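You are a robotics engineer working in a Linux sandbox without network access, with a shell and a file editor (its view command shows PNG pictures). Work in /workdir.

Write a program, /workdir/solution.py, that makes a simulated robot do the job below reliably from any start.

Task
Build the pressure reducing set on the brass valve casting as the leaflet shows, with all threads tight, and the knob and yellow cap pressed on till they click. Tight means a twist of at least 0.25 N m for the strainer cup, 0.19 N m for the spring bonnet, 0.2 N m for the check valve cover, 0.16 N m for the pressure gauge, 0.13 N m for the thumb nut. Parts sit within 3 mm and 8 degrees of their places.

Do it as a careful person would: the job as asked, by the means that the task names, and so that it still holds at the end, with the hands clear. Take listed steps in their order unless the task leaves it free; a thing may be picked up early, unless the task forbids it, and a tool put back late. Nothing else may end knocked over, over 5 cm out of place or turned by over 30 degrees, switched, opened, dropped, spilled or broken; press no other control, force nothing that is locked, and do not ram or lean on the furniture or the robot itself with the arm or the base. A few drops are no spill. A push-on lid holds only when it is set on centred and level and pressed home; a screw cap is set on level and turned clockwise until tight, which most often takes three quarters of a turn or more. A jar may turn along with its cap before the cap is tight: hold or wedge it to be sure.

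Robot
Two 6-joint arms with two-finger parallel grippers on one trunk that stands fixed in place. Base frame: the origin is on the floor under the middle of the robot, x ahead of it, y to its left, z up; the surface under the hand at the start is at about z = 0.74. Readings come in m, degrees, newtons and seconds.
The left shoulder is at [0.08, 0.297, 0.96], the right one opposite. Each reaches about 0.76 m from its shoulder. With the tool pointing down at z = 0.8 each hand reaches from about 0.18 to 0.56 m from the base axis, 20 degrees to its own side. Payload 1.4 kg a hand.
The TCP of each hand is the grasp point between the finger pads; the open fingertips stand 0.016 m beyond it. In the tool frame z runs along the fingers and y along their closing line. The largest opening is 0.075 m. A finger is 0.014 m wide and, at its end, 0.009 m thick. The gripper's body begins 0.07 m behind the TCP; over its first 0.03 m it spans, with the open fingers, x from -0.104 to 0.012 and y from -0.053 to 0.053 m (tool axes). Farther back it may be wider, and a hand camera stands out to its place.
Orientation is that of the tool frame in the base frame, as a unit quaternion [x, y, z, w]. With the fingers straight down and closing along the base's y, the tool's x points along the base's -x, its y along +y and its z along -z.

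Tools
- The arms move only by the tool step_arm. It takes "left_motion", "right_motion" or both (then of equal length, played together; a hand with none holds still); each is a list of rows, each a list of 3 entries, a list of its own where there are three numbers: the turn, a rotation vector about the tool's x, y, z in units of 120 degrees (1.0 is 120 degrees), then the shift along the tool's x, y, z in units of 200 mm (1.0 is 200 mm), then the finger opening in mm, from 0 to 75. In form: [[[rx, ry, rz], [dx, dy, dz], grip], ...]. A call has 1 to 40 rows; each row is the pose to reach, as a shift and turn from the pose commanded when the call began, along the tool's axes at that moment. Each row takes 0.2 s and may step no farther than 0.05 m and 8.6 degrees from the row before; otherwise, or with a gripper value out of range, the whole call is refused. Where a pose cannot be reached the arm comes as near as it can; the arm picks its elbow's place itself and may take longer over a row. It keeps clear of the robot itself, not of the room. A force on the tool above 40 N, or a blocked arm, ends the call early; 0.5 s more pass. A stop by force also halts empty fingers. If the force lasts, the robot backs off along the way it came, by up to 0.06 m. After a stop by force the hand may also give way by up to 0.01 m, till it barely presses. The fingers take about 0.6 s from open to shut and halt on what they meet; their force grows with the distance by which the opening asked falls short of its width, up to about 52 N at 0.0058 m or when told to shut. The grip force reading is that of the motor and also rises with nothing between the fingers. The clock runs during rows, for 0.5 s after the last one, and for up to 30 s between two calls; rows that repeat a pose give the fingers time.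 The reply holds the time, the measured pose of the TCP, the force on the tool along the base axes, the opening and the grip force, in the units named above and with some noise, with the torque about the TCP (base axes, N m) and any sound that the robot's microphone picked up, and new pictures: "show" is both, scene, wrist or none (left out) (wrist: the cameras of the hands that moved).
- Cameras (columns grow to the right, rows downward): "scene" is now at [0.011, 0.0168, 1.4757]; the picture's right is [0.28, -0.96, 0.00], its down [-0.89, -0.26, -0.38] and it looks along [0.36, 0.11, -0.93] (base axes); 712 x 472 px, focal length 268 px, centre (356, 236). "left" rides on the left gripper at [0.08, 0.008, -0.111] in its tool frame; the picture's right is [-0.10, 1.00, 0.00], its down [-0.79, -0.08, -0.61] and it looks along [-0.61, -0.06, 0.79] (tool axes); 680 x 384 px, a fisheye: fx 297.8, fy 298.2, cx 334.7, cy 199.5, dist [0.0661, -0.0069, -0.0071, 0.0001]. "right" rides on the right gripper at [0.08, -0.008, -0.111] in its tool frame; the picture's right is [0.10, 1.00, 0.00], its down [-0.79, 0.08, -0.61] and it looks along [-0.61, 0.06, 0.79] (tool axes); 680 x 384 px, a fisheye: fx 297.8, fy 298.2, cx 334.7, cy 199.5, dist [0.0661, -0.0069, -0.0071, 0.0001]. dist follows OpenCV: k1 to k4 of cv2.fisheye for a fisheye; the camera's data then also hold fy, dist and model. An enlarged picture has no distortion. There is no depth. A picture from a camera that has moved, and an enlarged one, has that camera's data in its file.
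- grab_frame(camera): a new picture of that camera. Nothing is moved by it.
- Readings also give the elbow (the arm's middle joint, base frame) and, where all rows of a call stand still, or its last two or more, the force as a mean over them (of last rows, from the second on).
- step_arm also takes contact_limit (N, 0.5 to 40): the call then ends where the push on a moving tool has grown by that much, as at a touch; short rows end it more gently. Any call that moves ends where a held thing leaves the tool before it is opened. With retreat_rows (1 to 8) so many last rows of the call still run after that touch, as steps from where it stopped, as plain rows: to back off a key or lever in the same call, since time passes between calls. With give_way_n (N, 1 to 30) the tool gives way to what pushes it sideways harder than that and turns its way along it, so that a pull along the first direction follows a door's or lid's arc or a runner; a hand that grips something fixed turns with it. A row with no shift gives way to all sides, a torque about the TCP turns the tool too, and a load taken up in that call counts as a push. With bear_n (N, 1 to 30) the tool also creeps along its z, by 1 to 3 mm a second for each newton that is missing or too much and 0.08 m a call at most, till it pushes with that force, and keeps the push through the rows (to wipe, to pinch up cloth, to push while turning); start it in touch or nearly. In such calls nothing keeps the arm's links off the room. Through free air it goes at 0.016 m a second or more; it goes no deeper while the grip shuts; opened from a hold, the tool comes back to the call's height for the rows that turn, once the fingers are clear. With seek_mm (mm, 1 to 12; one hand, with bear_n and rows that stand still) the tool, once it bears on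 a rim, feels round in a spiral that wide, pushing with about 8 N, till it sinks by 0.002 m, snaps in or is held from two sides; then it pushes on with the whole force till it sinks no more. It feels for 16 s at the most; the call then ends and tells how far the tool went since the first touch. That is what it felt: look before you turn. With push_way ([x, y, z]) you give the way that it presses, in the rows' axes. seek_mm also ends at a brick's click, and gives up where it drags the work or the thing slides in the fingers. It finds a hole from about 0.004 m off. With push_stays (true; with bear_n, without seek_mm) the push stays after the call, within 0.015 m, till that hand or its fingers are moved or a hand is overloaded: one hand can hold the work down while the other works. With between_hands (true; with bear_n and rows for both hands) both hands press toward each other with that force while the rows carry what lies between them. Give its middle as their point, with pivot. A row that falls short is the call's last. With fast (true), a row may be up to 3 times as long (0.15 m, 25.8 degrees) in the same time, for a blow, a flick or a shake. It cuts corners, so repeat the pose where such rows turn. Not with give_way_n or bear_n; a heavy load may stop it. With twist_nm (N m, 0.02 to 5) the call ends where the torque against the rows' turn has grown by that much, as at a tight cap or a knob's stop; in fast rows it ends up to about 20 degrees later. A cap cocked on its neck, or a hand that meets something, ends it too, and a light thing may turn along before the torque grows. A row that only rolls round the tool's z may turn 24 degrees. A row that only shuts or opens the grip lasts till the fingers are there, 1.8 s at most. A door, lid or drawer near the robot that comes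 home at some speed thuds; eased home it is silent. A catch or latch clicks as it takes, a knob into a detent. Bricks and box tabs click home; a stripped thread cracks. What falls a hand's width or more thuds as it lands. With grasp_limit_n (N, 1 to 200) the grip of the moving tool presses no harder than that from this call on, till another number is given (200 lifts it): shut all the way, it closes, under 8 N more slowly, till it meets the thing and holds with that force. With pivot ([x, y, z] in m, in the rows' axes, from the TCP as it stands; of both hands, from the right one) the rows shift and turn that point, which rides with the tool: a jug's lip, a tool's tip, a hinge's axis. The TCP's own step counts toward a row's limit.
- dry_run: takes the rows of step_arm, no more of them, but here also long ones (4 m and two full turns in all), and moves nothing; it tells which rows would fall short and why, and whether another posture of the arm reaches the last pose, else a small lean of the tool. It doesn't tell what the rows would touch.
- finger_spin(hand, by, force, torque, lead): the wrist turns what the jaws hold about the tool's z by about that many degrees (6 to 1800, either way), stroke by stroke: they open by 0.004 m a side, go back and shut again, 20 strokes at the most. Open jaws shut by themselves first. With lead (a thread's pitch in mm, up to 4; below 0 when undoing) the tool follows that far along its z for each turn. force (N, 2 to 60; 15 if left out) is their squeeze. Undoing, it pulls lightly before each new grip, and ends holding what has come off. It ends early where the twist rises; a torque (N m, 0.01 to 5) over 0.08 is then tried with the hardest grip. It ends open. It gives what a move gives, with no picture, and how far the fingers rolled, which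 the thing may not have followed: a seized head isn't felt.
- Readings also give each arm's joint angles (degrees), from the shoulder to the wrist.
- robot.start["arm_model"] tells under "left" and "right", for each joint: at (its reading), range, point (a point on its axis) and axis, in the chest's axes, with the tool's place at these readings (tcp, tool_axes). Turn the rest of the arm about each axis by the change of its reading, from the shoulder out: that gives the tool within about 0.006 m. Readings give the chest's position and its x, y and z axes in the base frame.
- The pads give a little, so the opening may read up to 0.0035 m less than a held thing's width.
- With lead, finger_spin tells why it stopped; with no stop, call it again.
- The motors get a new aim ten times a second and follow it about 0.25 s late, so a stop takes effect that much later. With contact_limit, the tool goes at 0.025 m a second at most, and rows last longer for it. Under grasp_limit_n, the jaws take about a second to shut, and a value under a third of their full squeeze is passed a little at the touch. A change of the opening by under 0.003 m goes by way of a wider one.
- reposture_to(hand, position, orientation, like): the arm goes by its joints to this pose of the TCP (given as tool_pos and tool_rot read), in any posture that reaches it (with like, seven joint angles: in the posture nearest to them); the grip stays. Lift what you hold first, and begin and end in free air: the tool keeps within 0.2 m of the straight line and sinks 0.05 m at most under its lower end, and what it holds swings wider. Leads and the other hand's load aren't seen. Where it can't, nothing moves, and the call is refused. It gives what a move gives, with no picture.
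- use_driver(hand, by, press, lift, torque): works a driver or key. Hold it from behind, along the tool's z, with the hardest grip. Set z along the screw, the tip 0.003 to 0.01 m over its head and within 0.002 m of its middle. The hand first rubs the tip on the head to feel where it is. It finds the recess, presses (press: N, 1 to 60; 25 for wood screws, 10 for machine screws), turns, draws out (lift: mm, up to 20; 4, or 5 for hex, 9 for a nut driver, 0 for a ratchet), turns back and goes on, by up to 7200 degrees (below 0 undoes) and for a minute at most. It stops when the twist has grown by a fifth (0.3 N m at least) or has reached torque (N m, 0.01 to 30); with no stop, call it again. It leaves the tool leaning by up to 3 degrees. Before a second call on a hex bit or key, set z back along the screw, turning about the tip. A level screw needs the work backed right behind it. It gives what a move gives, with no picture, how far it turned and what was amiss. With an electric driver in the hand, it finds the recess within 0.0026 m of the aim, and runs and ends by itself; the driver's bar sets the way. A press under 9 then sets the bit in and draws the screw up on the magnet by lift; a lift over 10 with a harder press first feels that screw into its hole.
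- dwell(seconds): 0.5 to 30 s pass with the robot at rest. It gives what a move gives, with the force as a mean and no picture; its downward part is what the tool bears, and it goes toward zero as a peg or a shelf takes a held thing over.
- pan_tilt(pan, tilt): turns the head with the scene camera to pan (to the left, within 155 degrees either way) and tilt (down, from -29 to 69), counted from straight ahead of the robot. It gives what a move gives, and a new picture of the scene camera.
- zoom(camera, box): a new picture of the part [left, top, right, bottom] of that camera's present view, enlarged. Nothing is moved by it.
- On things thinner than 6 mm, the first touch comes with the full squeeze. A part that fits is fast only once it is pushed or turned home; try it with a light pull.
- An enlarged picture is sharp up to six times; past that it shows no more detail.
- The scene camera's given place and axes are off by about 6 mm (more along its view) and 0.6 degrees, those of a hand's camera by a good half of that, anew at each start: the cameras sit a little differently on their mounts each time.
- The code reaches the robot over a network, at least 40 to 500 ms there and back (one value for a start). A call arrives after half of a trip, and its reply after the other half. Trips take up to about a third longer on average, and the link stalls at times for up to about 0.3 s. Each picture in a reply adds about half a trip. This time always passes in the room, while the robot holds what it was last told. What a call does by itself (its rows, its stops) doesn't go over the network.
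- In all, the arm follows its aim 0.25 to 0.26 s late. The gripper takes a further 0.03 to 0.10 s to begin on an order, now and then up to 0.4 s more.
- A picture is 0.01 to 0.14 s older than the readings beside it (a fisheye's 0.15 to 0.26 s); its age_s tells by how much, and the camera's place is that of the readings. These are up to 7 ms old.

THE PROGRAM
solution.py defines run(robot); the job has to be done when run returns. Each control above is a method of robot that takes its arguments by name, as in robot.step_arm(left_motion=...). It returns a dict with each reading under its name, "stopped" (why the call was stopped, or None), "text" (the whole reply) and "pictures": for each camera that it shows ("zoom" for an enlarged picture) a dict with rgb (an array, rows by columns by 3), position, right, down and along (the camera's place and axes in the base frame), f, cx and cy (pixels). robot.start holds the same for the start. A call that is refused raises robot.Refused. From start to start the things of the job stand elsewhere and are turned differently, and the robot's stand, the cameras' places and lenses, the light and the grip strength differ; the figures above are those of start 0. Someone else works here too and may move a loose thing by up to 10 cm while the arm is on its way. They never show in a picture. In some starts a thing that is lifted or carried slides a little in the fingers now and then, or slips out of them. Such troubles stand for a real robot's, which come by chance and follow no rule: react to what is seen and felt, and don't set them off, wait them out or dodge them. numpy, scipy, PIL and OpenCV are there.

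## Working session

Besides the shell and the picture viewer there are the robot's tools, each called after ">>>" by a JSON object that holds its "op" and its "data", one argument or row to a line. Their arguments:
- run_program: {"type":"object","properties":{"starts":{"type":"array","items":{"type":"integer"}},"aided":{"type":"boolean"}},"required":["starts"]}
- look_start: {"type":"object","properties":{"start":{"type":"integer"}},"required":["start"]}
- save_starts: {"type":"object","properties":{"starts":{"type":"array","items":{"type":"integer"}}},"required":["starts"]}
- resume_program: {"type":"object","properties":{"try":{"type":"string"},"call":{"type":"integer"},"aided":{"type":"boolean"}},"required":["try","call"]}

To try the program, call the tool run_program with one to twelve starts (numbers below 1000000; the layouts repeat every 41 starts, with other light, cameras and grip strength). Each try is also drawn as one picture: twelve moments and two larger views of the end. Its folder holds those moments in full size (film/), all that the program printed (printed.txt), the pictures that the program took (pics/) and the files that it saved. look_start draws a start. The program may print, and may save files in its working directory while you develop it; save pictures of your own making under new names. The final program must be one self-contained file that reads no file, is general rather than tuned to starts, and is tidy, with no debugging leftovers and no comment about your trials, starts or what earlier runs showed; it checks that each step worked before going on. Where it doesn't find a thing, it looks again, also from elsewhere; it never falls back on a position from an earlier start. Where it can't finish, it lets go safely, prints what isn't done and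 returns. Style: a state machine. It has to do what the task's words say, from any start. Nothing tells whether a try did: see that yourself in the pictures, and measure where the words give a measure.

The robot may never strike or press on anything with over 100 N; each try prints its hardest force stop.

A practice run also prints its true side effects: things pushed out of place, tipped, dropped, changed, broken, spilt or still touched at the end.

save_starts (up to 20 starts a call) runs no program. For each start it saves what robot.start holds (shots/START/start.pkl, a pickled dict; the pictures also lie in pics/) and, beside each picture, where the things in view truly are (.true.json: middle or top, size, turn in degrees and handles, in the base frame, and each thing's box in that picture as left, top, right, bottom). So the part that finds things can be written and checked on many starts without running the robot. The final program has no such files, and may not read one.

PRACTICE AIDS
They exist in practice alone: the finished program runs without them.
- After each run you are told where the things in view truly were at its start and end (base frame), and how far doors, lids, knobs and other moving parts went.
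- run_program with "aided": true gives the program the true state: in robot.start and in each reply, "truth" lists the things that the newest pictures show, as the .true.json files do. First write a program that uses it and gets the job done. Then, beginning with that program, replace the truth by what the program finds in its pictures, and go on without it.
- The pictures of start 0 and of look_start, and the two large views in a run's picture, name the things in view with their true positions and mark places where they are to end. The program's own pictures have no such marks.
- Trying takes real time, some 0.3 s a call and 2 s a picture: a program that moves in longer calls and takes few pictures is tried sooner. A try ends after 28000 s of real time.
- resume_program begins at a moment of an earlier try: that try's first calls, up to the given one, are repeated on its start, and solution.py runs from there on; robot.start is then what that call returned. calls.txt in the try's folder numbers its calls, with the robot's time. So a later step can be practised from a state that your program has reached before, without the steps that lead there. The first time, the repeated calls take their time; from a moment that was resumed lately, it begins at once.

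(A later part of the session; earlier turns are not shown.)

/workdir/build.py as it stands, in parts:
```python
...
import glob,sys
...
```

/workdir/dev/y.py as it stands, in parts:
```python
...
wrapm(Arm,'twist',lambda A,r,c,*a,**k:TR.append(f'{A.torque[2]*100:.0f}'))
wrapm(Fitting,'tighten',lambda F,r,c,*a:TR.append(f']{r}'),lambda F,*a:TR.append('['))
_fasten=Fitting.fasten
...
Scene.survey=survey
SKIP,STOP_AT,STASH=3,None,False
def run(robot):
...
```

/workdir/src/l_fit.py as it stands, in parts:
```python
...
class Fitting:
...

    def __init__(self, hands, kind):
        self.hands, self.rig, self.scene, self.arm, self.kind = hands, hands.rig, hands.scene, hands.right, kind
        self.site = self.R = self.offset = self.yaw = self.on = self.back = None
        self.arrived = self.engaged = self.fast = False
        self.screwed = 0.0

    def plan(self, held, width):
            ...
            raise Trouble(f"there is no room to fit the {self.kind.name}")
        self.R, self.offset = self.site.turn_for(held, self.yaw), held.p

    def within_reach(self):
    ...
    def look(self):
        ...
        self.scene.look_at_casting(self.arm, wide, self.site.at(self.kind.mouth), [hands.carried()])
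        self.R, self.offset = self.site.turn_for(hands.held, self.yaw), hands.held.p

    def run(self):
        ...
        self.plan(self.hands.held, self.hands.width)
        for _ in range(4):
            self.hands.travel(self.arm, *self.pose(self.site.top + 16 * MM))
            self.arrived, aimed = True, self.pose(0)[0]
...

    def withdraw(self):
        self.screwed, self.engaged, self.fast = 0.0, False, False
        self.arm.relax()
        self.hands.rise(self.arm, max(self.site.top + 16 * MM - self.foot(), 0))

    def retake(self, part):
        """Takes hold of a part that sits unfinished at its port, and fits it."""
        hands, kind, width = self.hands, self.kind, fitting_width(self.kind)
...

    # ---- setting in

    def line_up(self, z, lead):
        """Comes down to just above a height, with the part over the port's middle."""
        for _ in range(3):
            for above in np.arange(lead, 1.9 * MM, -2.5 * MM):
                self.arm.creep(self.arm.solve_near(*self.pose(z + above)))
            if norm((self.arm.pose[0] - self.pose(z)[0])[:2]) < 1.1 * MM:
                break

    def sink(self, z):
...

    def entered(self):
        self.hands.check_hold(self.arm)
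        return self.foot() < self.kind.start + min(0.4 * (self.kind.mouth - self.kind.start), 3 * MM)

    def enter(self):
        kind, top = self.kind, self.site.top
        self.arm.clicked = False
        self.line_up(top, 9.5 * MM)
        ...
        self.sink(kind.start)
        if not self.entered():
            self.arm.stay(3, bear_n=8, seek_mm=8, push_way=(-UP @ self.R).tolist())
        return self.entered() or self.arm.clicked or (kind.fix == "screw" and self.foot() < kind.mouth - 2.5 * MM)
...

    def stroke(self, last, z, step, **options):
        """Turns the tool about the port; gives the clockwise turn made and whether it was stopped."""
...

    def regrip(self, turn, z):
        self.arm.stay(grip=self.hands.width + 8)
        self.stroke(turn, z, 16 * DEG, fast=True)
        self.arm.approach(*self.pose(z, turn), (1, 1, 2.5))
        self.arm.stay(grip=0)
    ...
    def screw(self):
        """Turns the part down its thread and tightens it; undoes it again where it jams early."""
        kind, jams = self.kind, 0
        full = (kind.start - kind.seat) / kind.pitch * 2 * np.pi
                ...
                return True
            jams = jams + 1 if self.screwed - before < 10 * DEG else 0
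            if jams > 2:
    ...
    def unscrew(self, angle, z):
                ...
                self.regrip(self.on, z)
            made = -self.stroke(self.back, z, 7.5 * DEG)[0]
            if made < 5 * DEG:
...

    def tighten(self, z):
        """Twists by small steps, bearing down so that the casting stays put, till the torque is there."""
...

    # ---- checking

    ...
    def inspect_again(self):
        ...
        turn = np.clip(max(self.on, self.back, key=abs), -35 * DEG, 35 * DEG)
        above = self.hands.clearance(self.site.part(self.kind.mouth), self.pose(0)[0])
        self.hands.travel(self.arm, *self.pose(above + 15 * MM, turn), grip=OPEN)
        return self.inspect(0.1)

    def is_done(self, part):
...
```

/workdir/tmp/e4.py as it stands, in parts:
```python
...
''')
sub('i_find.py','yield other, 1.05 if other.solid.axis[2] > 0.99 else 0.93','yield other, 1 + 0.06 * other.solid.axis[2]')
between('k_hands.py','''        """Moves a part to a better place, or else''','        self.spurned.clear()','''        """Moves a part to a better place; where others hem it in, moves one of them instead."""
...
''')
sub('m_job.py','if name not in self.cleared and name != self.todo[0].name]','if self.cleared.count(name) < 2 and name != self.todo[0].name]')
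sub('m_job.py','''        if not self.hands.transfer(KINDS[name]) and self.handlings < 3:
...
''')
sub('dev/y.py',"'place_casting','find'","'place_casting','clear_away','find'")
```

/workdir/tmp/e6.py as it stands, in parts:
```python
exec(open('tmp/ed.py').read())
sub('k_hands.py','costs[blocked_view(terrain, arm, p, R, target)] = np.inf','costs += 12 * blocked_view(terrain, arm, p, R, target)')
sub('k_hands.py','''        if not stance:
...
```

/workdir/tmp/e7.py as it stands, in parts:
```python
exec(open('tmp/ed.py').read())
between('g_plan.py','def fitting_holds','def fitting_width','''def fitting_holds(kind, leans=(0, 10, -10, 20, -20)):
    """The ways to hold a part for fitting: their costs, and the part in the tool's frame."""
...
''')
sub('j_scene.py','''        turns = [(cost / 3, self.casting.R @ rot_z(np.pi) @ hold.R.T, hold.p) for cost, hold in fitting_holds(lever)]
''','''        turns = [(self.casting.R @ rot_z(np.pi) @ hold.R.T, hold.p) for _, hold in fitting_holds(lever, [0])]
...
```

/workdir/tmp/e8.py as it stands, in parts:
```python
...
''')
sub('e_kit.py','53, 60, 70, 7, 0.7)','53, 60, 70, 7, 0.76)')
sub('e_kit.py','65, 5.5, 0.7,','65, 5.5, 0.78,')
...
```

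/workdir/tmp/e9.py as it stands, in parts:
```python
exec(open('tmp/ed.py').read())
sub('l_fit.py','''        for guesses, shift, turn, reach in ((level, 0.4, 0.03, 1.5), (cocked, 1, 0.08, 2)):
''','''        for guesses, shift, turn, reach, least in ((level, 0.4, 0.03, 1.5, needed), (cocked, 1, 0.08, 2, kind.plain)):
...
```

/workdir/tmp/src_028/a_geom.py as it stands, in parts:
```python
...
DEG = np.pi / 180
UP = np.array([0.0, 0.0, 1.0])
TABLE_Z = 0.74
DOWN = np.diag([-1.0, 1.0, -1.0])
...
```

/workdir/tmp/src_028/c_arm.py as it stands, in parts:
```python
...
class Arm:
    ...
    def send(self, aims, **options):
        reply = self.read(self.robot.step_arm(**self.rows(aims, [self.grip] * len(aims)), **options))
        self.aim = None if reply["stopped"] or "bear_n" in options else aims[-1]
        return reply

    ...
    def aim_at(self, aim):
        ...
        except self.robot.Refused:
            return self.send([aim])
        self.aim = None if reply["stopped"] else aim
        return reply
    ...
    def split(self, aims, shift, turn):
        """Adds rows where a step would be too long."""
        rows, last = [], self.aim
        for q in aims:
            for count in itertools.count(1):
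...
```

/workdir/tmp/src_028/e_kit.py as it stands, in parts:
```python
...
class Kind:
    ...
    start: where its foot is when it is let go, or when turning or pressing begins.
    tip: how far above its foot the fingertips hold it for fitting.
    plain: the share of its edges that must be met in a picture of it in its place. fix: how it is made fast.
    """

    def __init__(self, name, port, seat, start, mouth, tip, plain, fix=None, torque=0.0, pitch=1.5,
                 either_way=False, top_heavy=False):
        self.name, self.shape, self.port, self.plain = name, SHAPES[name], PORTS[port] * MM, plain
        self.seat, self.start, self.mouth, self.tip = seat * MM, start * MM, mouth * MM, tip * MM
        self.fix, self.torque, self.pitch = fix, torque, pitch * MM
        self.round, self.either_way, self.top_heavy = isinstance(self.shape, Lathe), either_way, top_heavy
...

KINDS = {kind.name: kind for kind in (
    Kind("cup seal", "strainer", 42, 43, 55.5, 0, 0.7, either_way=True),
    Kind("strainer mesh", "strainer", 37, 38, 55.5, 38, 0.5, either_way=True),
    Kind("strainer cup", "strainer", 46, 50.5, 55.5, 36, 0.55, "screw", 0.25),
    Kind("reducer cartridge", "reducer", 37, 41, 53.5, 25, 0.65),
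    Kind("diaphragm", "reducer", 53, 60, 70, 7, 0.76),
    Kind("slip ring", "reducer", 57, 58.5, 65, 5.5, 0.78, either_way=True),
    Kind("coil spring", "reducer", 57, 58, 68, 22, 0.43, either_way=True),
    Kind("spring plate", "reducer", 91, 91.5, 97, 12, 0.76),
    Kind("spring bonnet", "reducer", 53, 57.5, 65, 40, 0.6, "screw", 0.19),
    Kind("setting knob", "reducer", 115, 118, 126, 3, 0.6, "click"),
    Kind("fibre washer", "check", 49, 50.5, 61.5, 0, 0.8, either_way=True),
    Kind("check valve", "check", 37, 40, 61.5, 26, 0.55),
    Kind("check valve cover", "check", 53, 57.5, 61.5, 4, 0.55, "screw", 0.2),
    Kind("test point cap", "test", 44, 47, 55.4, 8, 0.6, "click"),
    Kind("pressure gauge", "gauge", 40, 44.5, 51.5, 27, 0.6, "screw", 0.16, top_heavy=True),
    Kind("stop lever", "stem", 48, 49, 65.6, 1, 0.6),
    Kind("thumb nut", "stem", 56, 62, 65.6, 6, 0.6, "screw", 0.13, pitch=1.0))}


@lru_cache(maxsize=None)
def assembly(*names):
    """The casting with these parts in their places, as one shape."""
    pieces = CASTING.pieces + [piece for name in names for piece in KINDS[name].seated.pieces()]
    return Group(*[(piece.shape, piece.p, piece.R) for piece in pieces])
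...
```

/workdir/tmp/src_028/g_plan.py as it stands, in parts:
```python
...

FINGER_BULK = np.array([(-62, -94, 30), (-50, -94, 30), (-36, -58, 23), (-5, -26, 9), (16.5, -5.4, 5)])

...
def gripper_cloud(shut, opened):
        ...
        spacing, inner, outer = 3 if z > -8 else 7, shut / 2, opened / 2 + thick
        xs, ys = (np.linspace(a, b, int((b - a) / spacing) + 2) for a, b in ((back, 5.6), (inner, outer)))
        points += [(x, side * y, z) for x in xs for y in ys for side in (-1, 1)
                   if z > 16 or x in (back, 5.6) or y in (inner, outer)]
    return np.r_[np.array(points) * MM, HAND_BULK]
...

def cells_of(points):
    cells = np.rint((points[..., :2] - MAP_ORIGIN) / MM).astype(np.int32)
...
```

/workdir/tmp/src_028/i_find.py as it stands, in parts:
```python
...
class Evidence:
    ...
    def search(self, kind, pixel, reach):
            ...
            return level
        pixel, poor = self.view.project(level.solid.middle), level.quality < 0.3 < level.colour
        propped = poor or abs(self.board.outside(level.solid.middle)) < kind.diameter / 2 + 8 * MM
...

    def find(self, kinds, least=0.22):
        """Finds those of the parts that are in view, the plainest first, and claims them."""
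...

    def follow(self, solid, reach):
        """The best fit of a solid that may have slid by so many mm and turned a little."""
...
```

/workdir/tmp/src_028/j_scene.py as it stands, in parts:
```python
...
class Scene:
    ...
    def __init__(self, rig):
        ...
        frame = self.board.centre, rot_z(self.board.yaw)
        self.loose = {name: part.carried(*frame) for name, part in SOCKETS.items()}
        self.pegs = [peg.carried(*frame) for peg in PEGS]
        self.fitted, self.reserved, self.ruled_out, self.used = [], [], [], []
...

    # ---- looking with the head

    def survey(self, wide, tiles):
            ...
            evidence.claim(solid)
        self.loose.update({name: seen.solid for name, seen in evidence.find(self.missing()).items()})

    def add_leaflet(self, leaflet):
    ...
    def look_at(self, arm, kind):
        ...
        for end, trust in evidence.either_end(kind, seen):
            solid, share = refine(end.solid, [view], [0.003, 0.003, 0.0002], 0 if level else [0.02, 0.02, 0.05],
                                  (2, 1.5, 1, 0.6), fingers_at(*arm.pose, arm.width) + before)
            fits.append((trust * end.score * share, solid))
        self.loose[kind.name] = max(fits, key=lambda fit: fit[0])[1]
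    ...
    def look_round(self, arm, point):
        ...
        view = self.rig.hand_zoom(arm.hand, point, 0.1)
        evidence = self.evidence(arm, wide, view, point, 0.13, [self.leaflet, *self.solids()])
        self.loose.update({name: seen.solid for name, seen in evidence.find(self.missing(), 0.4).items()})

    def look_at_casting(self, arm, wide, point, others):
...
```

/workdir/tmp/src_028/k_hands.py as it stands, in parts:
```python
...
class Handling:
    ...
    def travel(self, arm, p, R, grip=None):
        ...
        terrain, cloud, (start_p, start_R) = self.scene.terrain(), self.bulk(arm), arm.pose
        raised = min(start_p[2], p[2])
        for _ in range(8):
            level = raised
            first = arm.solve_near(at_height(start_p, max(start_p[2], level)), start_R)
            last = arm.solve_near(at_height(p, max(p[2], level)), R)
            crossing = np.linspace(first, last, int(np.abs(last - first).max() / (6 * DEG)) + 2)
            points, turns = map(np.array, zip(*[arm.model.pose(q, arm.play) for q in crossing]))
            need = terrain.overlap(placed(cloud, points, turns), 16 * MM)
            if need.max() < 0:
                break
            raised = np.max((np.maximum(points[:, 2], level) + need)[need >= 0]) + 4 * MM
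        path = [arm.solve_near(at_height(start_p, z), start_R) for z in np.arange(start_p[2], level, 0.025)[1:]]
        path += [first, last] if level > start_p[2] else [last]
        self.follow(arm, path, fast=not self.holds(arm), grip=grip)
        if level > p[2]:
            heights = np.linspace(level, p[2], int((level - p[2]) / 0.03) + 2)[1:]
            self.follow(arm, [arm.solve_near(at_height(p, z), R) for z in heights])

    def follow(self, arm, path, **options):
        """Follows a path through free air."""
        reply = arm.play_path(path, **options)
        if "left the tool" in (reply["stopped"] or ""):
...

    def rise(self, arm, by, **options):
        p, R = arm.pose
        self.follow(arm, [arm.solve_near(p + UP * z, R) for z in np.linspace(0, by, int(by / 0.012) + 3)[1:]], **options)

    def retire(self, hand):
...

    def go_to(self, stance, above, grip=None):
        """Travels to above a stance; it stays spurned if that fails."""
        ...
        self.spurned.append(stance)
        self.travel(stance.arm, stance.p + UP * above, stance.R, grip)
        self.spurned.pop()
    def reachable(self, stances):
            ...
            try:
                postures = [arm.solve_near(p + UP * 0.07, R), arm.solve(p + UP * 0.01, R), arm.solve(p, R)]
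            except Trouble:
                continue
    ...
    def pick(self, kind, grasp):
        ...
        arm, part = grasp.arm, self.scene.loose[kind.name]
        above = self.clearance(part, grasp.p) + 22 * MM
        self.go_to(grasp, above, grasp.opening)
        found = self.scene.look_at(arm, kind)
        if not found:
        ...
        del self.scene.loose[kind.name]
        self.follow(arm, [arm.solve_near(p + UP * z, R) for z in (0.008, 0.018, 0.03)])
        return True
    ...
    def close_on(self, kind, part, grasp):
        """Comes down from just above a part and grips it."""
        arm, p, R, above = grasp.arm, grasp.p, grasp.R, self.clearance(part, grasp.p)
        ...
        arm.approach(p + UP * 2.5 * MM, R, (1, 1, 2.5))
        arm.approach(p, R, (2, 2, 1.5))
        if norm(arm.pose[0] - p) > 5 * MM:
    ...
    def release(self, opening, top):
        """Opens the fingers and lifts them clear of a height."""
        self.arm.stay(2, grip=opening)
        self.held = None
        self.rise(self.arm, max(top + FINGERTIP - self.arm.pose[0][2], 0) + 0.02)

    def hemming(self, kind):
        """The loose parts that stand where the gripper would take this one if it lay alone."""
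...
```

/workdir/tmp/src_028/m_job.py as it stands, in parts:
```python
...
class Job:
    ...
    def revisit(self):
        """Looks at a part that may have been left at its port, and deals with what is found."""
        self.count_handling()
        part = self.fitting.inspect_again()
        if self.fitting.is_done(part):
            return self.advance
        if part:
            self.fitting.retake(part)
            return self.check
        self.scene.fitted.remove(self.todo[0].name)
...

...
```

```bash
cd /workdir; cat > tmp/e1.py <<'EOF'
exec(open('tmp/ed.py').read())
# geometry
sub('a_geom.py','UP = np.array([0.0, 0.0, 1.0])\n','AHEAD, _, UP = np.eye(3)\n')
# arm
sub('c_arm.py','''        self.aim = None if reply["stopped"] or "bear_n" in options else aims[-1]
''','''        self.aim = None if reply["stopped"] or "bear_n" in options or "out of reach" in reply["text"] else aims[-1]
''')
sub('c_arm.py','''            return self.send([aim])
''','''            return self.send(self.split([aim], 0.046, 8.2 * DEG)[:40])
''')
sub('c_arm.py','''        rows, last = [], self.aim
''','''        rows, last = [], self.q if self.aim is None else self.aim
''')
# kit
between('e_kit.py','    tip: how far above its foot','        self.name, self.shape, self.port','''    tip: how far above its foot the fingertips hold it for fitting.
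    aside: how far along the tool's x it lies from where the hand's slanting view puts it.
    plain: the share of its edges that must be met in a picture of it in its place. fix: how it is made fast.
    """

    def __init__(self, name, port, seat, start, mouth, tip, aside, plain, fix=None, torque=0.0, pitch=1.5,
                 either_way=False, top_heavy=False):
''')
sub('e_kit.py','''        self.seat, self.start, self.mouth, self.tip = seat * MM, start * MM, mouth * MM, tip * MM
''','''        self.seat, self.start, self.mouth, self.tip, self.aside = np.array([seat, start, mouth, tip, aside]) * MM
''')
between('e_kit.py','KINDS = {','\n\n@lru_cache(maxsize=None)\ndef assembly','''KINDS = {kind.name: kind for kind in (
    Kind("cup seal", "strainer", 42, 43, 55.5, 0, 0.4, 0.7, either_way=True),
    Kind("strainer mesh", "strainer", 37, 38, 55.5, 38, -0.8, 0.5, either_way=True),
    Kind("strainer cup", "strainer", 46, 50.5, 55.5, 36, -0.9, 0.55, "screw", 0.25),
    Kind("reducer cartridge", "reducer", 37, 42, 53.5, 27, 0.4, 0.65),
    Kind("diaphragm", "reducer", 53, 59, 70, 7, 0.6, 0.76),
    Kind("slip ring", "reducer", 57, 58.5, 65, 5.5, 0.6, 0.78, either_way=True),
    Kind("coil spring", "reducer", 57, 58, 68, 22, -1.0, 0.43, either_way=True),
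    Kind("spring plate", "reducer", 91, 91.5, 97, 12, -0.4, 0.76),
    Kind("spring bonnet", "reducer", 53, 57.5, 65, 40, -0.6, 0.6, "screw", 0.19),
    Kind("setting knob", "reducer", 115, 118, 126, 3, 0.5, 0.6, "click"),
    Kind("fibre washer", "check", 49, 50.5, 61.5, 0, 1.1, 0.8, either_way=True),
    Kind("check valve", "check", 37, 40, 61.5, 26, 0.8, 0.55),
    Kind("check valve cover", "check", 53, 57.5, 61.5, 4, 1.0, 0.55, "screw", 0.2),
    Kind("test point cap", "test", 44, 47, 55.4, 8, 1.2, 0.6, "click"),
    Kind("pressure gauge", "gauge", 40, 44.5, 51.5, 27, 0.3, 0.6, "screw", 0.16, top_heavy=True),
    Kind("stop lever", "stem", 48, 49, 65.6, 1, -0.2, 0.6),
    Kind("thumb nut", "stem", 56, 62, 65.6, 6, -0.3, 0.6, "screw", 0.13, pitch=1.0))}
''')
# scene
sub('j_scene.py','''        self.loose = {name: part.carried(*frame) for name, part in SOCKETS.items()}
''','''        self.sockets = {name: part.carried(*frame) for name, part in SOCKETS.items()}
        self.loose = dict(self.sockets)
''')
sub('j_scene.py','''    # ---- looking with the head
''','''    def socketed(self, name, part, eye):
        """A part as it was seen; one that is upright at its own rest lies on that, not on the board."""
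        if name not in self.sockets or part.axis[2] < 0.99:
            return part
        sight, socket = eye - part.middle, self.sockets[name]
        raised = Solid(part.shape, part.p + sight / sight[2] * (socket.p[2] - part.p[2]), part.R)
        return raised if norm(raised.middle - socket.middle) < 15 * MM else part

    # ---- looking with the head
''')
sub('j_scene.py','''        self.loose.update({name: seen.solid for name, seen in evidence.find(self.missing()).items()})
''','''        self.add_found(evidence, 0.22)

    def add_found(self, evidence, least):
        for name, seen in evidence.find(self.missing(), least).items():
            self.loose[name] = self.socketed(name, seen.solid, evidence.view.p)
''')
sub('j_scene.py','''        evidence = self.evidence(arm, wide, view, point, 0.13, [self.leaflet, *self.solids()])
        self.loose.update({name: seen.solid for name, seen in evidence.find(self.missing(), 0.4).items()})
''','''        self.add_found(self.evidence(arm, wide, view, point, 0.13, [self.leaflet, *self.solids()]), 0.4)
''')
sub('j_scene.py','''            solid, share = refine(end.solid, [view], [0.003, 0.003, 0.0002], 0 if level else [0.02, 0.02, 0.05],
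                                  (2, 1.5, 1, 0.6), fingers_at(*arm.pose, arm.width) + before)
''','''            solid, share = refine(self.socketed(kind.name, end.solid, view.p), [view], [0.003, 0.003, 0.0002],
                                  0 if level else [0.02, 0.02, 0.05], (2, 1.5, 1, 0.6),
                                  fingers_at(*arm.pose, arm.width) + before)
''')
sub('i_find.py','def find(self, kinds, least=0.22):','def find(self, kinds, least):')
sub('i_find.py','level.quality < 0.3 < level.colour','level.quality < 0.3 and level.colour > 0.3')
# plan
sub('g_plan.py','''def cells_of(points):''','''def above(p, R, by):
    """A point so far above the tool's; close to the robot's body it lies farther out, along the pads."""
    return p + UP * by + (AHEAD - R[:, 1] * R[0, 1]) * np.clip(0.2 - p[0], 0, 0.4 * max(by, 0))


def cells_of(points):''')
# hands
between('k_hands.py','        raised = min(start_p[2], p[2])','    def follow(','''        raised = min(start_p[2], p[2])

        def over(point, turn, z):
            return arm.solve_near(above(point, turn, max(z - point[2], 0)), turn)

        for _ in range(8):
            level = raised
            first, last = over(start_p, start_R, level), over(p, R, level)
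            crossing = np.linspace(first, last, int(np.abs(last - first).max() / (6 * DEG)) + 2)
            points, turns = map(np.array, zip(*[arm.model.pose(q, arm.play) for q in crossing]))
            need = terrain.overlap(placed(cloud, points, turns), 16 * MM)
            if need.max() < 0:
                break
            raised = np.max((np.maximum(points[:, 2], level) + need)[need >= 0]) + 4 * MM
        path = [over(start_p, start_R, z) for z in np.arange(start_p[2], level, 0.025)[1:]]
        path += [first, last] if level > start_p[2] else [last]
        self.follow(arm, path, fast=not self.holds(arm), grip=grip)
        if level > p[2]:
            self.follow(arm, [over(p, R, z) for z in np.linspace(level, p[2], int((level - p[2]) / 0.03) + 2)[1:]])

''')
sub('k_hands.py','''    def rise(self, arm, by, **options):
        p, R = arm.pose
        self.follow(arm, [arm.solve_near(p + UP * z, R) for z in np.linspace(0, by, int(by / 0.012) + 3)[1:]], **options)
''','''    def rise(self, arm, by):
        p, R = arm.pose
        self.follow(arm, [arm.solve_near(above(p, R, z), R) for z in np.linspace(0, by, int(by / 0.012) + 3)[1:]])
''')
sub('k_hands.py','def go_to(self, stance, above, grip=None):','def go_to(self, stance, height, grip=None):')
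sub('k_hands.py','stance.p + UP * above, stance.R, grip)','above(stance.p, stance.R, height), stance.R, grip)')
between('k_hands.py','''            try:
                postures = [arm.solve_near(p + UP * 0.07''','    # ---- looking','''            near = p[0] < NEAR_BODY
            try:
                postures = [arm.solve_near(above(p, R, z) - AHEAD * 3 * MM, R)
                            for z in (np.linspace(0.13, 0, 11) if near else [0.07])]
                postures += [arm.solve(above(p, R, z), R) for z in (0.01, 0)]
            except Trouble:
                continue
            if near:
                self.make_way(arm.hand, p)
            if near and arm.blocked(postures).any():
                shunned.append((stance, 0.012, 5 * DEG))
            else:
                yield stance

''')
sub('k_hands.py','''        above = self.clearance(part, grasp.p) + 22 * MM
        self.go_to(grasp, above, grasp.opening)
''','''        height = self.clearance(part, grasp.p) + 22 * MM
        self.go_to(grasp, height, grasp.opening)
''')
sub('k_hands.py','            self.go_to(grasp, above, grasp.opening)\n','            self.go_to(grasp, height, grasp.opening)\n')
sub('k_hands.py','arm.solve_near(p + UP * z, R) for z in (0.008, 0.018, 0.03)','arm.solve_near(above(p, R, z), R) for z in (0.008, 0.018, 0.03)')
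between('k_hands.py','        """Comes down from just above a part and grips it."""','        arm.approach(p, R, (2, 2, 1.5))','''        """Comes down from just above a part and grips it; a thin one a little deeper."""
        arm, R, height = grasp.arm, grasp.R, self.clearance(part, grasp.p)
        p = grasp.p - UP * 1.5 * MM * (kind.height < 5 * MM)
        arm.creep(arm.solve_near(above(p, R, height + 6 * MM), R))
        if height > 8 * MM:
            self.shift(arm, above(p, R, 6 * MM), R, 0.012)
        arm.approach(above(p, R, 2.5 * MM), R, (1, 1, 2.5))
''')
sub('k_hands.py','''        self.arm.stay(2, grip=opening)
        self.held = None
''','''        self.arm.stay(2, grip=opening)
        if self.arm.width < opening - 2.5:
            self.arm.stay(grip=max(self.arm.width - 2, self.width + 1))
        self.held = None
''')
sub('k_hands.py','''"""Opens the fingers and lifts them clear of a height."""''','''"""Opens the fingers, but not so far that they wedge, and lifts them clear of a height."""''')
# fitting
sub('l_fit.py','''    def __init__(self, hands, kind):
''','''    SHIFTS = np.array([0, -0.9, 0.9, 0, 0, 0]) * MM

    def __init__(self, hands, kind):
''')
sub('l_fit.py','''        self.arrived = self.engaged = self.fast = False
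        self.screwed = 0.0
''','''        self.arrived = self.engaged = self.fast = self.sought = False
        self.screwed, self.tries, self.retakes = 0.0, 0, 0
''')
sub('l_fit.py','''        self.R, self.offset = self.site.turn_for(held, self.yaw), held.p
''','''        self.align(held)

    def align(self, held):
        """Turns the tool so that the part stands upright; each try is aimed a little otherwise."""
        self.R = self.site.turn_for(held, self.yaw)
        self.offset = held.p + [self.kind.aside + self.SHIFTS[self.tries % len(self.SHIFTS)], 0, 0]
''')
sub('l_fit.py','''        self.R, self.offset = self.site.turn_for(hands.held, self.yaw), hands.held.p
''','''        self.align(hands.held)
''')
sub('l_fit.py','''        for _ in range(4):
            self.hands.travel''','''        for _ in self.SHIFTS:
            self.hands.travel''')
sub('l_fit.py','''        self.screwed, self.engaged, self.fast = 0.0, False, False
''','''        self.screwed, self.engaged, self.fast = 0.0, False, False
        self.tries += 1
''')
between('l_fit.py','''        """Takes hold of a part that sits unfinished''','    # ---- setting in','''        """Takes hold of a part that sits unfinished at its port, and works it home or fits it anew."""
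        hands, kind, width = self.hands, self.kind, fitting_width(self.kind)
        p, R = self.pose((part.p - self.site.at(0))[2])
        hands.travel(self.arm, p + UP * (hands.clearance(part, p) + 15 * MM), R, grip=width + 10)
        self.rig.hand_view("right")
        hands.close_on(kind, part, Stance(self.arm, p, R, width, width + 10))
        self.scene.fitted.remove(kind.name)
        self.retakes += 1
        begun = (self.engaged or self.entered()) if kind.fix else self.retakes % 2 and self.sink(kind.start)
        if begun and self.fasten():
            return self.let_go()
        self.withdraw()
        return self.run()

''')
sub('l_fit.py','''        for _ in range(3):
            for above in np.arange(lead, 1.9 * MM, -2.5 * MM):
                self.arm.creep(self.arm.solve_near(*self.pose(z + above)))
            if norm((self.arm.pose[0] - self.pose(z)[0])[:2]) < 1.1 * MM:
                break
''','''        for within in np.array([0.7, 0.7, 0.8, 1.0, 1.2]) * MM:
            for height in np.arange(lead, 1.9 * MM, -2.5 * MM):
                self.arm.creep(self.arm.solve_near(*self.pose(z + height)))
            if norm((self.arm.pose[0] - self.pose(z)[0])[:2]) < within:
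                break
''')
sub('l_fit.py','''    def entered(self):
        self.hands.check_hold(self.arm)
        return self.foot() < self.kind.start + min(0.4 * (self.kind.mouth - self.kind.start), 3 * MM)

    def enter(self):
        kind, top = self.kind, self.site.top
''','''    def entered(self, share=0.4):
        self.hands.check_hold(self.arm)
        return self.foot() < self.kind.start + min(share * (self.kind.mouth - self.kind.start), 3 * MM)

    def enter(self):
        """Sets the part in, feeling for the way where it stalls; a flat ring, which that would cock, only at last."""
        kind, top = self.kind, self.site.top
        flat = kind.height < 0.4 * kind.diameter
''')
sub('l_fit.py','''        if not self.entered():
            self.arm.stay(3, bear_n=8''','''        if not self.entered(0.15 if kind.fix == "screw" else 0.4) and (self.tries > 2 or not flat):
            self.arm.stay(3, bear_n=8''')
sub('l_fit.py','''    def regrip(self, turn, z):
''','''    def regrip(self, turn, z):
        if self.arm.aim is None:
            self.arm.relax()
''')
between('l_fit.py','        kind, jams = self.kind, 0','            jams = jams + 1','''        kind, jams, stopped = self.kind, 0, False
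        full = (kind.start - kind.seat) / kind.pitch * 2 * np.pi
        if not self.screwed and self.turned() - self.on < min(70 * DEG, (self.back - self.on) - 5 * DEG):
            self.stroke(self.back, kind.start, bear_n=4)
        while self.screwed < full + 600 * DEG:
            z = max(kind.start - kind.pitch * self.screwed / (2 * np.pi), kind.seat)
            before, left = self.screwed, full - 70 * DEG - self.screwed
            if self.screwed and self.turned() - self.on < 22 * DEG:
                self.regrip(self.back, z)
            if left > (180 if stopped else 15) * DEG:
                push = dict(bear_n=4) if self.screwed < 90 * DEG else {}
                made, stopped = self.stroke(max(self.on, self.turned() - left), z, twist_nm=0.24, **push)
                self.screwed += made
            elif self.tighten():
                return True
            else:
                stopped = False
''')
sub('l_fit.py','def stroke(self, last, z, step, **options):','def stroke(self, last, z, step=7.5 * DEG, **options):')
sub('l_fit.py','self.stroke(self.back, z, 7.5 * DEG)[0]','self.stroke(self.back, z)[0]')
between('l_fit.py','    def tighten(self, z):','    # ---- checking','''    def tighten(self):
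        """Twists a short way by small steps, bearing down so that the casting stays put; tells whether it is tight."""
        arm, torque, readings, effort = self.arm, self.kind.torque, [0.0], 0
        arm.stay(6, bear_n=90 * torque)
        first = self.turned()
        while np.mean(readings[-2:]) < torque + 0.25 and self.turned() > self.on - 4 * DEG and effort < 22:
            stiff = readings[-1] > 0.16
            if not stiff and first - self.turned() > 50 * DEG:
                break
            arm.twist((1.5 if stiff else 4) * DEG, bear_n=90 * torque)
            readings.append(arm.torque[2])
            effort += 1 if stiff else 0.2
        arm.relax()
        self.screwed += first - self.turned()
        return np.mean(readings[-2:]) > torque + (0.12 if effort >= 22 else 0.2)

''')
sub('l_fit.py','''        above = self.hands.clearance(self.site.part(self.kind.mouth), self.pose(0)[0])
        self.hands.travel(self.arm, *self.pose(above + 15 * MM, turn), grip=OPEN)
        return self.inspect(0.1)
''','''        height = self.hands.clearance(self.site.part(self.kind.mouth), self.pose(0)[0])
        self.hands.travel(self.arm, *self.pose(height + 15 * MM, turn), grip=OPEN)
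        return self.inspect(0.2 if self.sought else 0.1)
''')
between('m_job.py','''        """Looks at a part that may have been left at its port''','    def advance(self):','''        """Looks at a part that may have been left at its port, and deals with what is found.

        One that is not seen there is first sought on the bench, and then felt for at the port.
        """
        self.count_handling()
        fitting, kind = self.fitting, self.todo[0]
        part = fitting.inspect_again()
        if fitting.is_done(part):
            return self.advance
        fitting.sought = not (part or fitting.sought)
        if fitting.sought:
            self.scene.fitted.remove(kind.name)
            fitting.engaged = False
            return self.find
        fitting.retake(part or fitting.site.part(kind.start))
        return self.check

''')
sub('dev/y.py','SKIP,STOP_AT,STASH=3,','SKIP,STOP_AT,STASH=5,')
sub('dev/y.py',"wrapm(Fitting,'tighten',lambda F,r,c,*a:TR.append(f']{r}'),lambda F,*a:TR.append('['))","wrapm(Fitting,'tighten',lambda F,r,c,*a:TR.append(f']{r} {F.screwed/DEG:.0f}'),lambda F,*a:TR.append('['))")
EOF
python3 tmp/e1.py && python3 build.py && python3 dev/lint.py solution.py; grep -n "\.rise(" src/*.py | grep -v "def " | cut -c1-170; cat dev/w2.py | head -50
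```

```text
undefined set()
unused [] ['_']
unread attrs {'force'}
long [669, 1466, 1862, 1915, 1917, 2123, 2203, 2604, 2635]
src/k_hands.py:311:        self.rise(self.arm, max(top + FINGERTIP - self.arm.pose[0][2], 0) + 0.02)
src/k_hands.py:370:        self.rise(arm, 0.06)
src/k_hands.py:394:            self.rise(stance.arm, 0.1)
src/l_fit.py:76:        self.hands.rise(self.arm, max(self.site.top + 16 * MM - self.foot(), 0))
src/m_job.py:146:                hands.rise(arm, 0.93 - arm.pose[0][2])
"""Monte-Carlo of the fetch loop: w2.py seed count [rolled]"""
exec(open('/workdir/dev/off.py').read())
import time
FOLD=[f'027_start{s}' for s in (2,3,4,5,6,7,9,11,12,13)]
def hit(S,part,z0):
    sk=part.skin(3*MM)[0]
    if z0<BOARD_Z-MM and (S.board.outside(sk[sk[:,2]<BOARD_Z])<0).any(): return True
    if BODY.distance(sk).min()<0: return True
    return any(o.distance(sk).min()<0 for o in S.solids()+[S.leaflet] if o and norm(o.middle-part.middle)<o.size+part.size)
def case(seed,rolled):
    rng=np.random.default_rng(seed); f=FOLD[rng.integers(len(FOLD))]
    kinds=[k for k in KINDS.values() if not rolled or (k.round and len(k.lies)>2 and k.name not in('slip ring','spring plate'))]
    k=kinds[rng.integers(len(kinds))]; idx=list(KINDS).index(k.name)
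    R=kept(f)['recs']; r=[r for r in R if r['tag'] in('survey','check') and len(r['fitted'])<=idx][-1]
    H=hands_at(f,r['n'],('survey','check')); S=H.scene; S.fitted=list(KINDS)[:idx]
    home=S.loose.get(k.name); S.loose={n:p for n,p in S.loose.items() if n not in S.fitted and n!=k.name}
    lie=(min(range(len(k.lies)),key=lambda i:abs(k.lies[i][0]-np.pi/2)) if rolled else rng.integers(len(k.lies)))
    if k.either_way and k.lies[lie][0]>3: lie=0
    a=home.middle if home else S.board.centre; b=S.casting.at([k.port,0,0])
    while True:
        t=rng.random(); p=at_height(np.r_[a[:2],0]*(1-t)+b*t+heading(rng.random()*7)*rng.random()*0.1,0.8)
        if not(0.17<p[0]<0.6) or not S.board.in_work_area(p): continue
        Rr=rot_z(rng.random()*7)@rot([k.lies[lie][0],0,0]); part=Solid(k.shape,p-Rr@ball_of(k.shape)[0],Rr); part=S.settled(k,part,lie); z0=S.floor[cells_of(part.middle)]
        if z0>BOARD_Z+MM or (z0>TABLE_Z+MM and S.board.outside(part.middle)>-0.015) or hit(S,part,z0): continue
        if not rolled: break
        if z0>TABLE_Z+MM: continue
        way=rng.choice([-1,1]); ok=False
        for i in range(110):
            d=unit(cross(part.axis,UP))*way
            for turn in (0,3,-3,6,-6):
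                q=part.turned(part.middle,rot_z(turn*DEG)); q=Solid(q.shape,q.p+d*MM*(1 if turn==0 else 0.4),q.R)
                if not hit(S,q,z0): part=q; break
            else: ok=True; break
        if ok: break
    S.loose[k.name]=part; return H,k,lie,f,rng
def loop(H,k,rng,log):
    S=H.scene
    for n in range(8):
        if H.final_grasp(k): return n
        for moved in itertools.chain([k],H.hemming(k)):
            plan=H.plan_transfer(moved,S.terrain(moved.name))
            if plan: break
        else: log.append('NOWAY'); return None
        g,H.lie=plan; part=S.loose.pop(moved.name); H.arm,H.kind,H.width=g.arm,moved,g.width; H.held=part.relative(g.p,g.R)
        pl=H.best_place()
        if not pl: log.append('NOPLACE'); return None
        log.append(f"{'' if moved is k else moved.name+':'}{g.arm.hand[0]} c{g.cost:.0f} L{g.lean/DEG:.0f}{'E' if abs(H.held.axis[1])>.7 else ''}>{H.lie} c{pl.cost:.0f}")
        q=S.settled(moved,H.held.carried(pl.p,pl.R),H.lie); S.used.append(q.middle)
        if H.lie: q=q.turned(q.middle,rot_z(rng.normal()*8*DEG))
        q.p[:2]+=rng.normal(size=2)*(3 if H.lie else 1)*MM; S.loose[moved.name]=q; H.held=None
```

```bash
cd /workdir; cat > tmp/e2.py <<'EOF'
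exec(open('tmp/ed.py').read())
between('l_fit.py','    def tighten(self):','    # ---- checking','''    def tighten(self):
        """Twists a short way by small steps, bearing down so that the casting stays put; tells whether it is tight."""
        arm, torque, readings, twist, effort = self.arm, self.kind.torque, [0.0], 0.0, 0
        arm.stay(6, bear_n=90 * torque)
        first = self.turned()
        while twist < torque + 0.25 and effort < 25 and self.turned() > self.on - 4 * DEG:
            free = len(readings) > 2 and readings[-1] < 0.16
            if free and first - self.turned() > 50 * DEG:
                break
            arm.twist((4 if free else 1.5) * DEG, bear_n=90 * torque)
            readings.append(arm.torque[2])
            twist, effort = max(np.mean(readings[-2:]), readings[-1] - 0.1), effort + (0.2 if free else 1)
        arm.relax()
        self.screwed += first - self.turned()
        return twist > torque + (0.22 if effort < 25 else 0.12)

''')
EOF
python3 tmp/e2.py; cat dev/off.py; tail -12 dev/w2.py
```

```text
"""offline planning: hands_at(folder, n) gives a Handling as it stood at call n"""
exec(open('/workdir/dev/rp.py').read())
class OffArm(Arm):
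    def __init__(s,hand,x=None,mount=None):
        s.hand=hand; s.model=ArmModel(hand); s.play=np.zeros(6); s.grip=s.width=75.; s.aim=None
        if x is not None: s.model.x=x.copy()
        s.q=inverse(hand,HOME[hand],tool_turn(0)); s.mount_p,s.mount_R,s.camera=mount
    def blocked(s,postures):
        cloud=gripper_cloud(0,40)[::2]
        return np.array([BODY.distance(placed(cloud,*s.model.pose(q,s.play))).min()<-0.004 for q in postures])
class OffRig: pass
def kept(folder):
    fn=f'/workdir/keep/{folder}.pkl'
    if not os.path.exists(fn):
        n,wide,T=next(head_sets(folder)); weight=MatMap(T).weight>0
        C={c[0]:c[3] for c in calls(folder)}; R=recs(folder); X={}; M={}
        for h in SIDE:
            m=ArmModel(h); last=None
            for r in R[1:]:
                if 'models' in r: m.x=r['models'][h]; continue
                k=max(k for k in C if k<=r['n'] and h+'_tool_pos' in C[k]); q=q_of(C[k],h)
                if last is None or norm(q-last)>0.05: m.learn(q,np.zeros(6),*r['arms'][h][:2],np.diag([1e-6]*3+[1e-5]*3)); last=q
            X[h]=m.x; cam=load(f'/workdir/start0/pics/000_{h}.png'); cam.rgb=None
            r0=dict(left=([0.3057,0.2506,0.9742],[0,1,.003,.002]),right=([0.2697,-0.0334,0.9759],[-.003,1,.004,-.001]))[h]; p,Rr=np.array(r0[0]),from_quaternion(r0[1])
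            M[h]=(Rr.T@(cam.p-p),Rr.T@cam.R,cam.__dict__)
        pickle.dump(dict(weight=np.packbits(weight),X=X,M=M,recs=R),open(fn,'wb'))
    return pickle.load(open(fn,'rb'))
def hands_at(folder,n,tags=None):
    K=kept(folder); r=[r for r in K['recs'] if r['n']<=n and (tags is None or r['tag'] in tags)][-1]
    rig=OffRig(); rig.board=Board(*r['board']); rig.mat=OffRig(); rig.mat.grid=plane_grid(MAP_ORIGIN,MAP_SHAPE,MM,TABLE_Z); rig.mat.weight=np.unpackbits(K['weight']).reshape(MAP_SHAPE)
    def cam(d): v=object.__new__(View); v.__dict__.update(d); return v
    rig.arms={h:OffArm(h,K['X'][h],(*K['M'][h][:2],cam(K['M'][h][2]))) for h in SIDE}
    S=Scene(rig); S.casting=Solid(CASTING,*r['casting']); S.add_leaflet(r['leaflet'] and Solid(LEAFLET,*r['leaflet']))
    S.fitted=list(r['fitted']); S.loose={k:Solid(SHAPES[k],*v) for k,v in r['loose'].items()}
    H=Handling(rig,S); H.make_way=lambda *a:None; H.rec=r; return H
def plan_pic(H,stances=(),solids=()):
    S=H.scene; T=S.terrain(); h=np.maximum(T.floor,T.things); im=cv2.applyColorMap(np.clip((h-.73)/.14*255,0,255).astype(np.uint8),cv2.COLORMAP_VIRIDIS)[...,::-1].copy()
    for s in stances:
        c=placed(gripper_cloud(round(s.width),round(s.opening)),s.p,s.R); i,j=cells_of(c); im[i,j]=np.where(c[:,2:]<.8,(255,0,0),(255,200,200))
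    for s in solids: im[cells_of(s.skin(2*MM)[0])]=(255,255,255)
    return np.ascontiguousarray(im[::-1,::-1])
def say(g): return g and f'{g.arm.hand[0]} c {g.cost:.1f} lean {g.lean/DEG:.0f} yaw {azimuth(g.R[:,1])/DEG-90:.0f} pitch {np.arctan2(g.R[2,0],-g.R[2,2])/DEG:.0f} p {g.p*1000} open {g.opening:.0f}'
        g,H.lie=plan; part=S.loose.pop(moved.name); H.arm,H.kind,H.width=g.arm,moved,g.width; H.held=part.relative(g.p,g.R)
        pl=H.best_place()
        if not pl: log.append('NOPLACE'); return None
        log.append(f"{'' if moved is k else moved.name+':'}{g.arm.hand[0]} c{g.cost:.0f} L{g.lean/DEG:.0f}{'E' if abs(H.held.axis[1])>.7 else ''}>{H.lie} c{pl.cost:.0f}")
        q=S.settled(moved,H.held.carried(pl.p,pl.R),H.lie); S.used.append(q.middle)
        if H.lie: q=q.turned(q.middle,rot_z(rng.normal()*8*DEG))
        q.p[:2]+=rng.normal(size=2)*(3 if H.lie else 1)*MM; S.loose[moved.name]=q; H.held=None
    log.append('LOOP')
if __name__=='__main__':
  for seed in range(int(sys.argv[1]),int(sys.argv[1])+int(sys.argv[2])):
    H,k,lie,f,rng=case(seed,len(sys.argv)>3); log=[]; p=H.scene.loose[k.name].middle; t=time.time()
    n=loop(H,k,rng,log); print(seed,'FAIL' if n is None else f'n{n}',f[9:],k.name,f'lie {k.lies[lie][0]/DEG:.0f}',(p[:2]*1000).round(),*log,f'{time.time()-t:.0f}s',sep=' | ',flush=True)
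```

```bash
cd /workdir; ls keep | tr '\n' ' '; head -8 dev/rp.py | cut -c1-200; cat > dev/b1.py <<'EOF'
"""spans at the ports and first grasps for the kept scenes"""
exec(open('/workdir/dev/off.py').read())
for f in sys.argv[1:]:
    R=kept(f)['recs']; out=[]
    for i,k in enumerate(KINDS.values()):
        if k.name not in('strainer cup','spring bonnet','fibre washer','check valve','check valve cover','test point cap','pressure gauge','stop lever','thumb nut'): continue
        r=[r for r in R if r['tag'] in('survey','check') and len(r['fitted'])<=i][-1]
        H=hands_at(f,r['n'],('survey','check')); S=H.scene; S.fitted=list(KINDS)[:i]; S.loose={n:p for n,p in S.loose.items() if n not in S.fitted}
        s=Site(S,k); c,y,on,back=s.plan(s.best_hold(),fitting_width(k))
        out.append(f'{k.name.split()[-1][:4]} {c:.1f}'+(f'/{(back-on)/DEG:.0f}' if k.fix=='screw' else ''))
    print(f[9:],*out,flush=True)
EOF
python3 build.py; (python3 dev/b1.py 027_start{2,3,4,5,6,7,9,11} > tmp/b1_old.txt; python3 dev/w2.py 100 40 > tmp/w2_old.txt) 2>&1 | tail -3; cat tmp/b1_old.txt; grep -c . tmp/w2_old.txt; grep FAIL tmp/w2_old.txt
```

```text
027_start11.pkl 027_start12.pkl 027_start13.pkl 027_start16.pkl 027_start2.pkl 027_start3.pkl 027_start4.pkl 027_start5.pkl 027_start6.pkl 027_start7.pkl 027_start8.pkl 027_start9.pkl """replay helpers"""
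exec(open('/workdir/dev/calls.py').read())
@lru_cache(maxsize=None)
def picmap(folder):
    ns=[n for n,k,*_ in calls(folder) if k in('grab_frame','zoom','pan_tilt')]
    fs=sorted((f for f in glob.glob(f'/workdir/runs/{folder}/pics/*.png') if not os.path.basename(f).startswith('000')),key=lambda f:int(os.path.basename(f).split('_')[0]))
    assert abs(len(ns)-len(fs))<2,(len(ns),len(fs)); return dict(zip(ns,fs))
def recs(folder): return pickle.load(open(f'/workdir/runs/{folder}/REC.pkl','rb'))
2 cup 1.2/245 bonn 1.2/245 wash 0.5 valv 0.3 cove 3.1/100 cap 1.1 gaug 1.7/200 leve 3.1 nut 2.3/160
3 cup 1.2/245 bonn 1.4/240 wash 0.7 valv 0.5 cove 4.1/80 cap 1.3 gaug 1.7/175 leve 3.0 nut 2.1/175
4 cup 1.3/245 bonn 1.5/240 wash 0.7 valv 0.4 cove 3.6/85 cap 1.2 gaug 2.1/185 leve 3.2 nut 2.5/155
5 cup 1.5/240 bonn 1.4/245 wash 1.1 valv 0.7 cove 6.3/50 cap 1.6 gaug 2.3/150 leve 3.4 nut 2.4/180
6 cup 1.6/240 bonn 1.6/240 wash 0.8 valv 0.6 cove 4.1/80 cap 1.4 gaug 1.8/180 leve 3.5 nut 2.6/155
7 cup 1.9/240 bonn 2.2/240 wash 1.3 valv 1.3 cove 4.7/80 cap 3.5 gaug 12.0/25 leve 3.5 nut 3.0/125
9 cup 1.3/240 bonn 1.3/240 wash 0.9 valv 0.2 cove 3.6/100 cap 1.1 gaug 1.8/205 leve 3.3 nut 2.4/140
11 cup 1.2/245 bonn 1.4/240 wash 0.7 valv 0.5 cove 3.9/80 cap 1.3 gaug 2.1/180 leve 3.0 nut 2.1/175
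40
101 | FAIL | 5 | thumb nut | lie 90 | [448.  -2.] | NOWAY | 6s
110 | FAIL | 7 | stop lever | lie 90 | [461. 142.] | NOWAY | 0s
118 | FAIL | 5 | stop lever | lie 90 | [381.  18.] | NOWAY | 0s
121 | FAIL | 4 | fibre washer | lie 0 | [ 387. -221.] | NOWAY | 2s
131 | FAIL | 6 | fibre washer | lie 0 | [429. -48.] | NOWAY | 3s
133 | FAIL | 7 | thumb nut | lie 0 | [ 552. -200.] | NOWAY | 3s
```

```bash
cd /workdir; cat > tmp/e3.py <<'EOF'
exec(open('tmp/ed.py').read())
sub('g_plan.py','(-5, -26, 9), (16.5, -5.4, 5)])','(-5, -26, 9.5), (16.5, -6.5, 8)])\nFINGER_FRONT = 6.5')
sub('g_plan.py','((back, 5.6), (inner, outer))','((back, FINGER_FRONT), (inner, outer))')
sub('g_plan.py','x in (back, 5.6)','x in (back, FINGER_FRONT)')
EOF
python3 tmp/e3.py; python3 build.py; (python3 dev/b1.py 027_start{2,3,4,5,6,7,9,11} > tmp/b1_new.txt & python3 dev/w2.py 100 40 > tmp/w2_new.txt; wait) 2>&1 | tail -3; cat tmp/b1_new.txt; grep FAIL tmp/w2_new.txt; diff <(cut -d'|' -f1,2 tmp/w2_old.txt) <(cut -d'|' -f1,2 tmp/w2_new.txt)
```

```text
2 cup 1.2/245 bonn 1.5/245 wash 1.0 valv 0.3 cove 3.2/95 cap 1.2 gaug 1.8/200 leve 3.1 nut 2.3/160
3 cup 1.2/245 bonn 1.4/240 wash 0.7 valv 0.5 cove 4.1/80 cap 1.4 gaug 2.1/175 leve 3.0 nut 2.1/175
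4 cup 1.3/245 bonn 1.5/240 wash 0.7 valv 0.4 cove 3.8/85 cap 1.3 gaug 2.1/185 leve 3.2 nut 2.4/160
5 cup 1.5/240 bonn 1.4/240 wash 1.1 valv 0.7 cove 6.3/50 cap 1.7 gaug 2.3/150 leve 3.4 nut 2.4/185
6 cup 1.6/240 bonn 1.6/240 wash 0.8 valv 0.6 cove 4.1/80 cap 1.4 gaug 2.3/180 leve 3.5 nut 2.6/155
7 cup 1.9/240 bonn 2.2/240 wash 1.9 valv 1.3 cove 4.7/80 cap 4.3 gaug 12.0/25 leve 3.5 nut 3.0/125
9 cup 1.3/240 bonn 1.3/240 wash 0.9 valv 0.3 cove 3.6/100 cap 1.2 gaug 1.8/205 leve 3.3 nut 2.4/140
11 cup 1.2/245 bonn 1.4/240 wash 0.7 valv 0.5 cove 4.0/80 cap 1.3 gaug 2.1/180 leve 3.0 nut 2.2/170
101 | FAIL | 5 | thumb nut | lie 90 | [448.  -2.] | NOWAY | 5s
110 | FAIL | 7 | stop lever | lie 90 | [461. 142.] | NOWAY | 0s
118 | FAIL | 5 | stop lever | lie 90 | [381.  18.] | NOWAY | 0s
121 | FAIL | 4 | fibre washer | lie 0 | [ 387. -221.] | NOWAY | 2s
131 | FAIL | 6 | fibre washer | lie 0 | [429. -48.] | NOWAY | 2s
133 | FAIL | 7 | thumb nut | lie 0 | [ 552. -200.] | NOWAY | 3s
17c17
< 116 | n1 
---
> 116 | n2 
```

```bash
cd /workdir; echo "STOP_AT='slip ring'" > dev/z.py; python3 build.py dev/h.py dev/y.py dev/z.py
```

```text
(no output)
```

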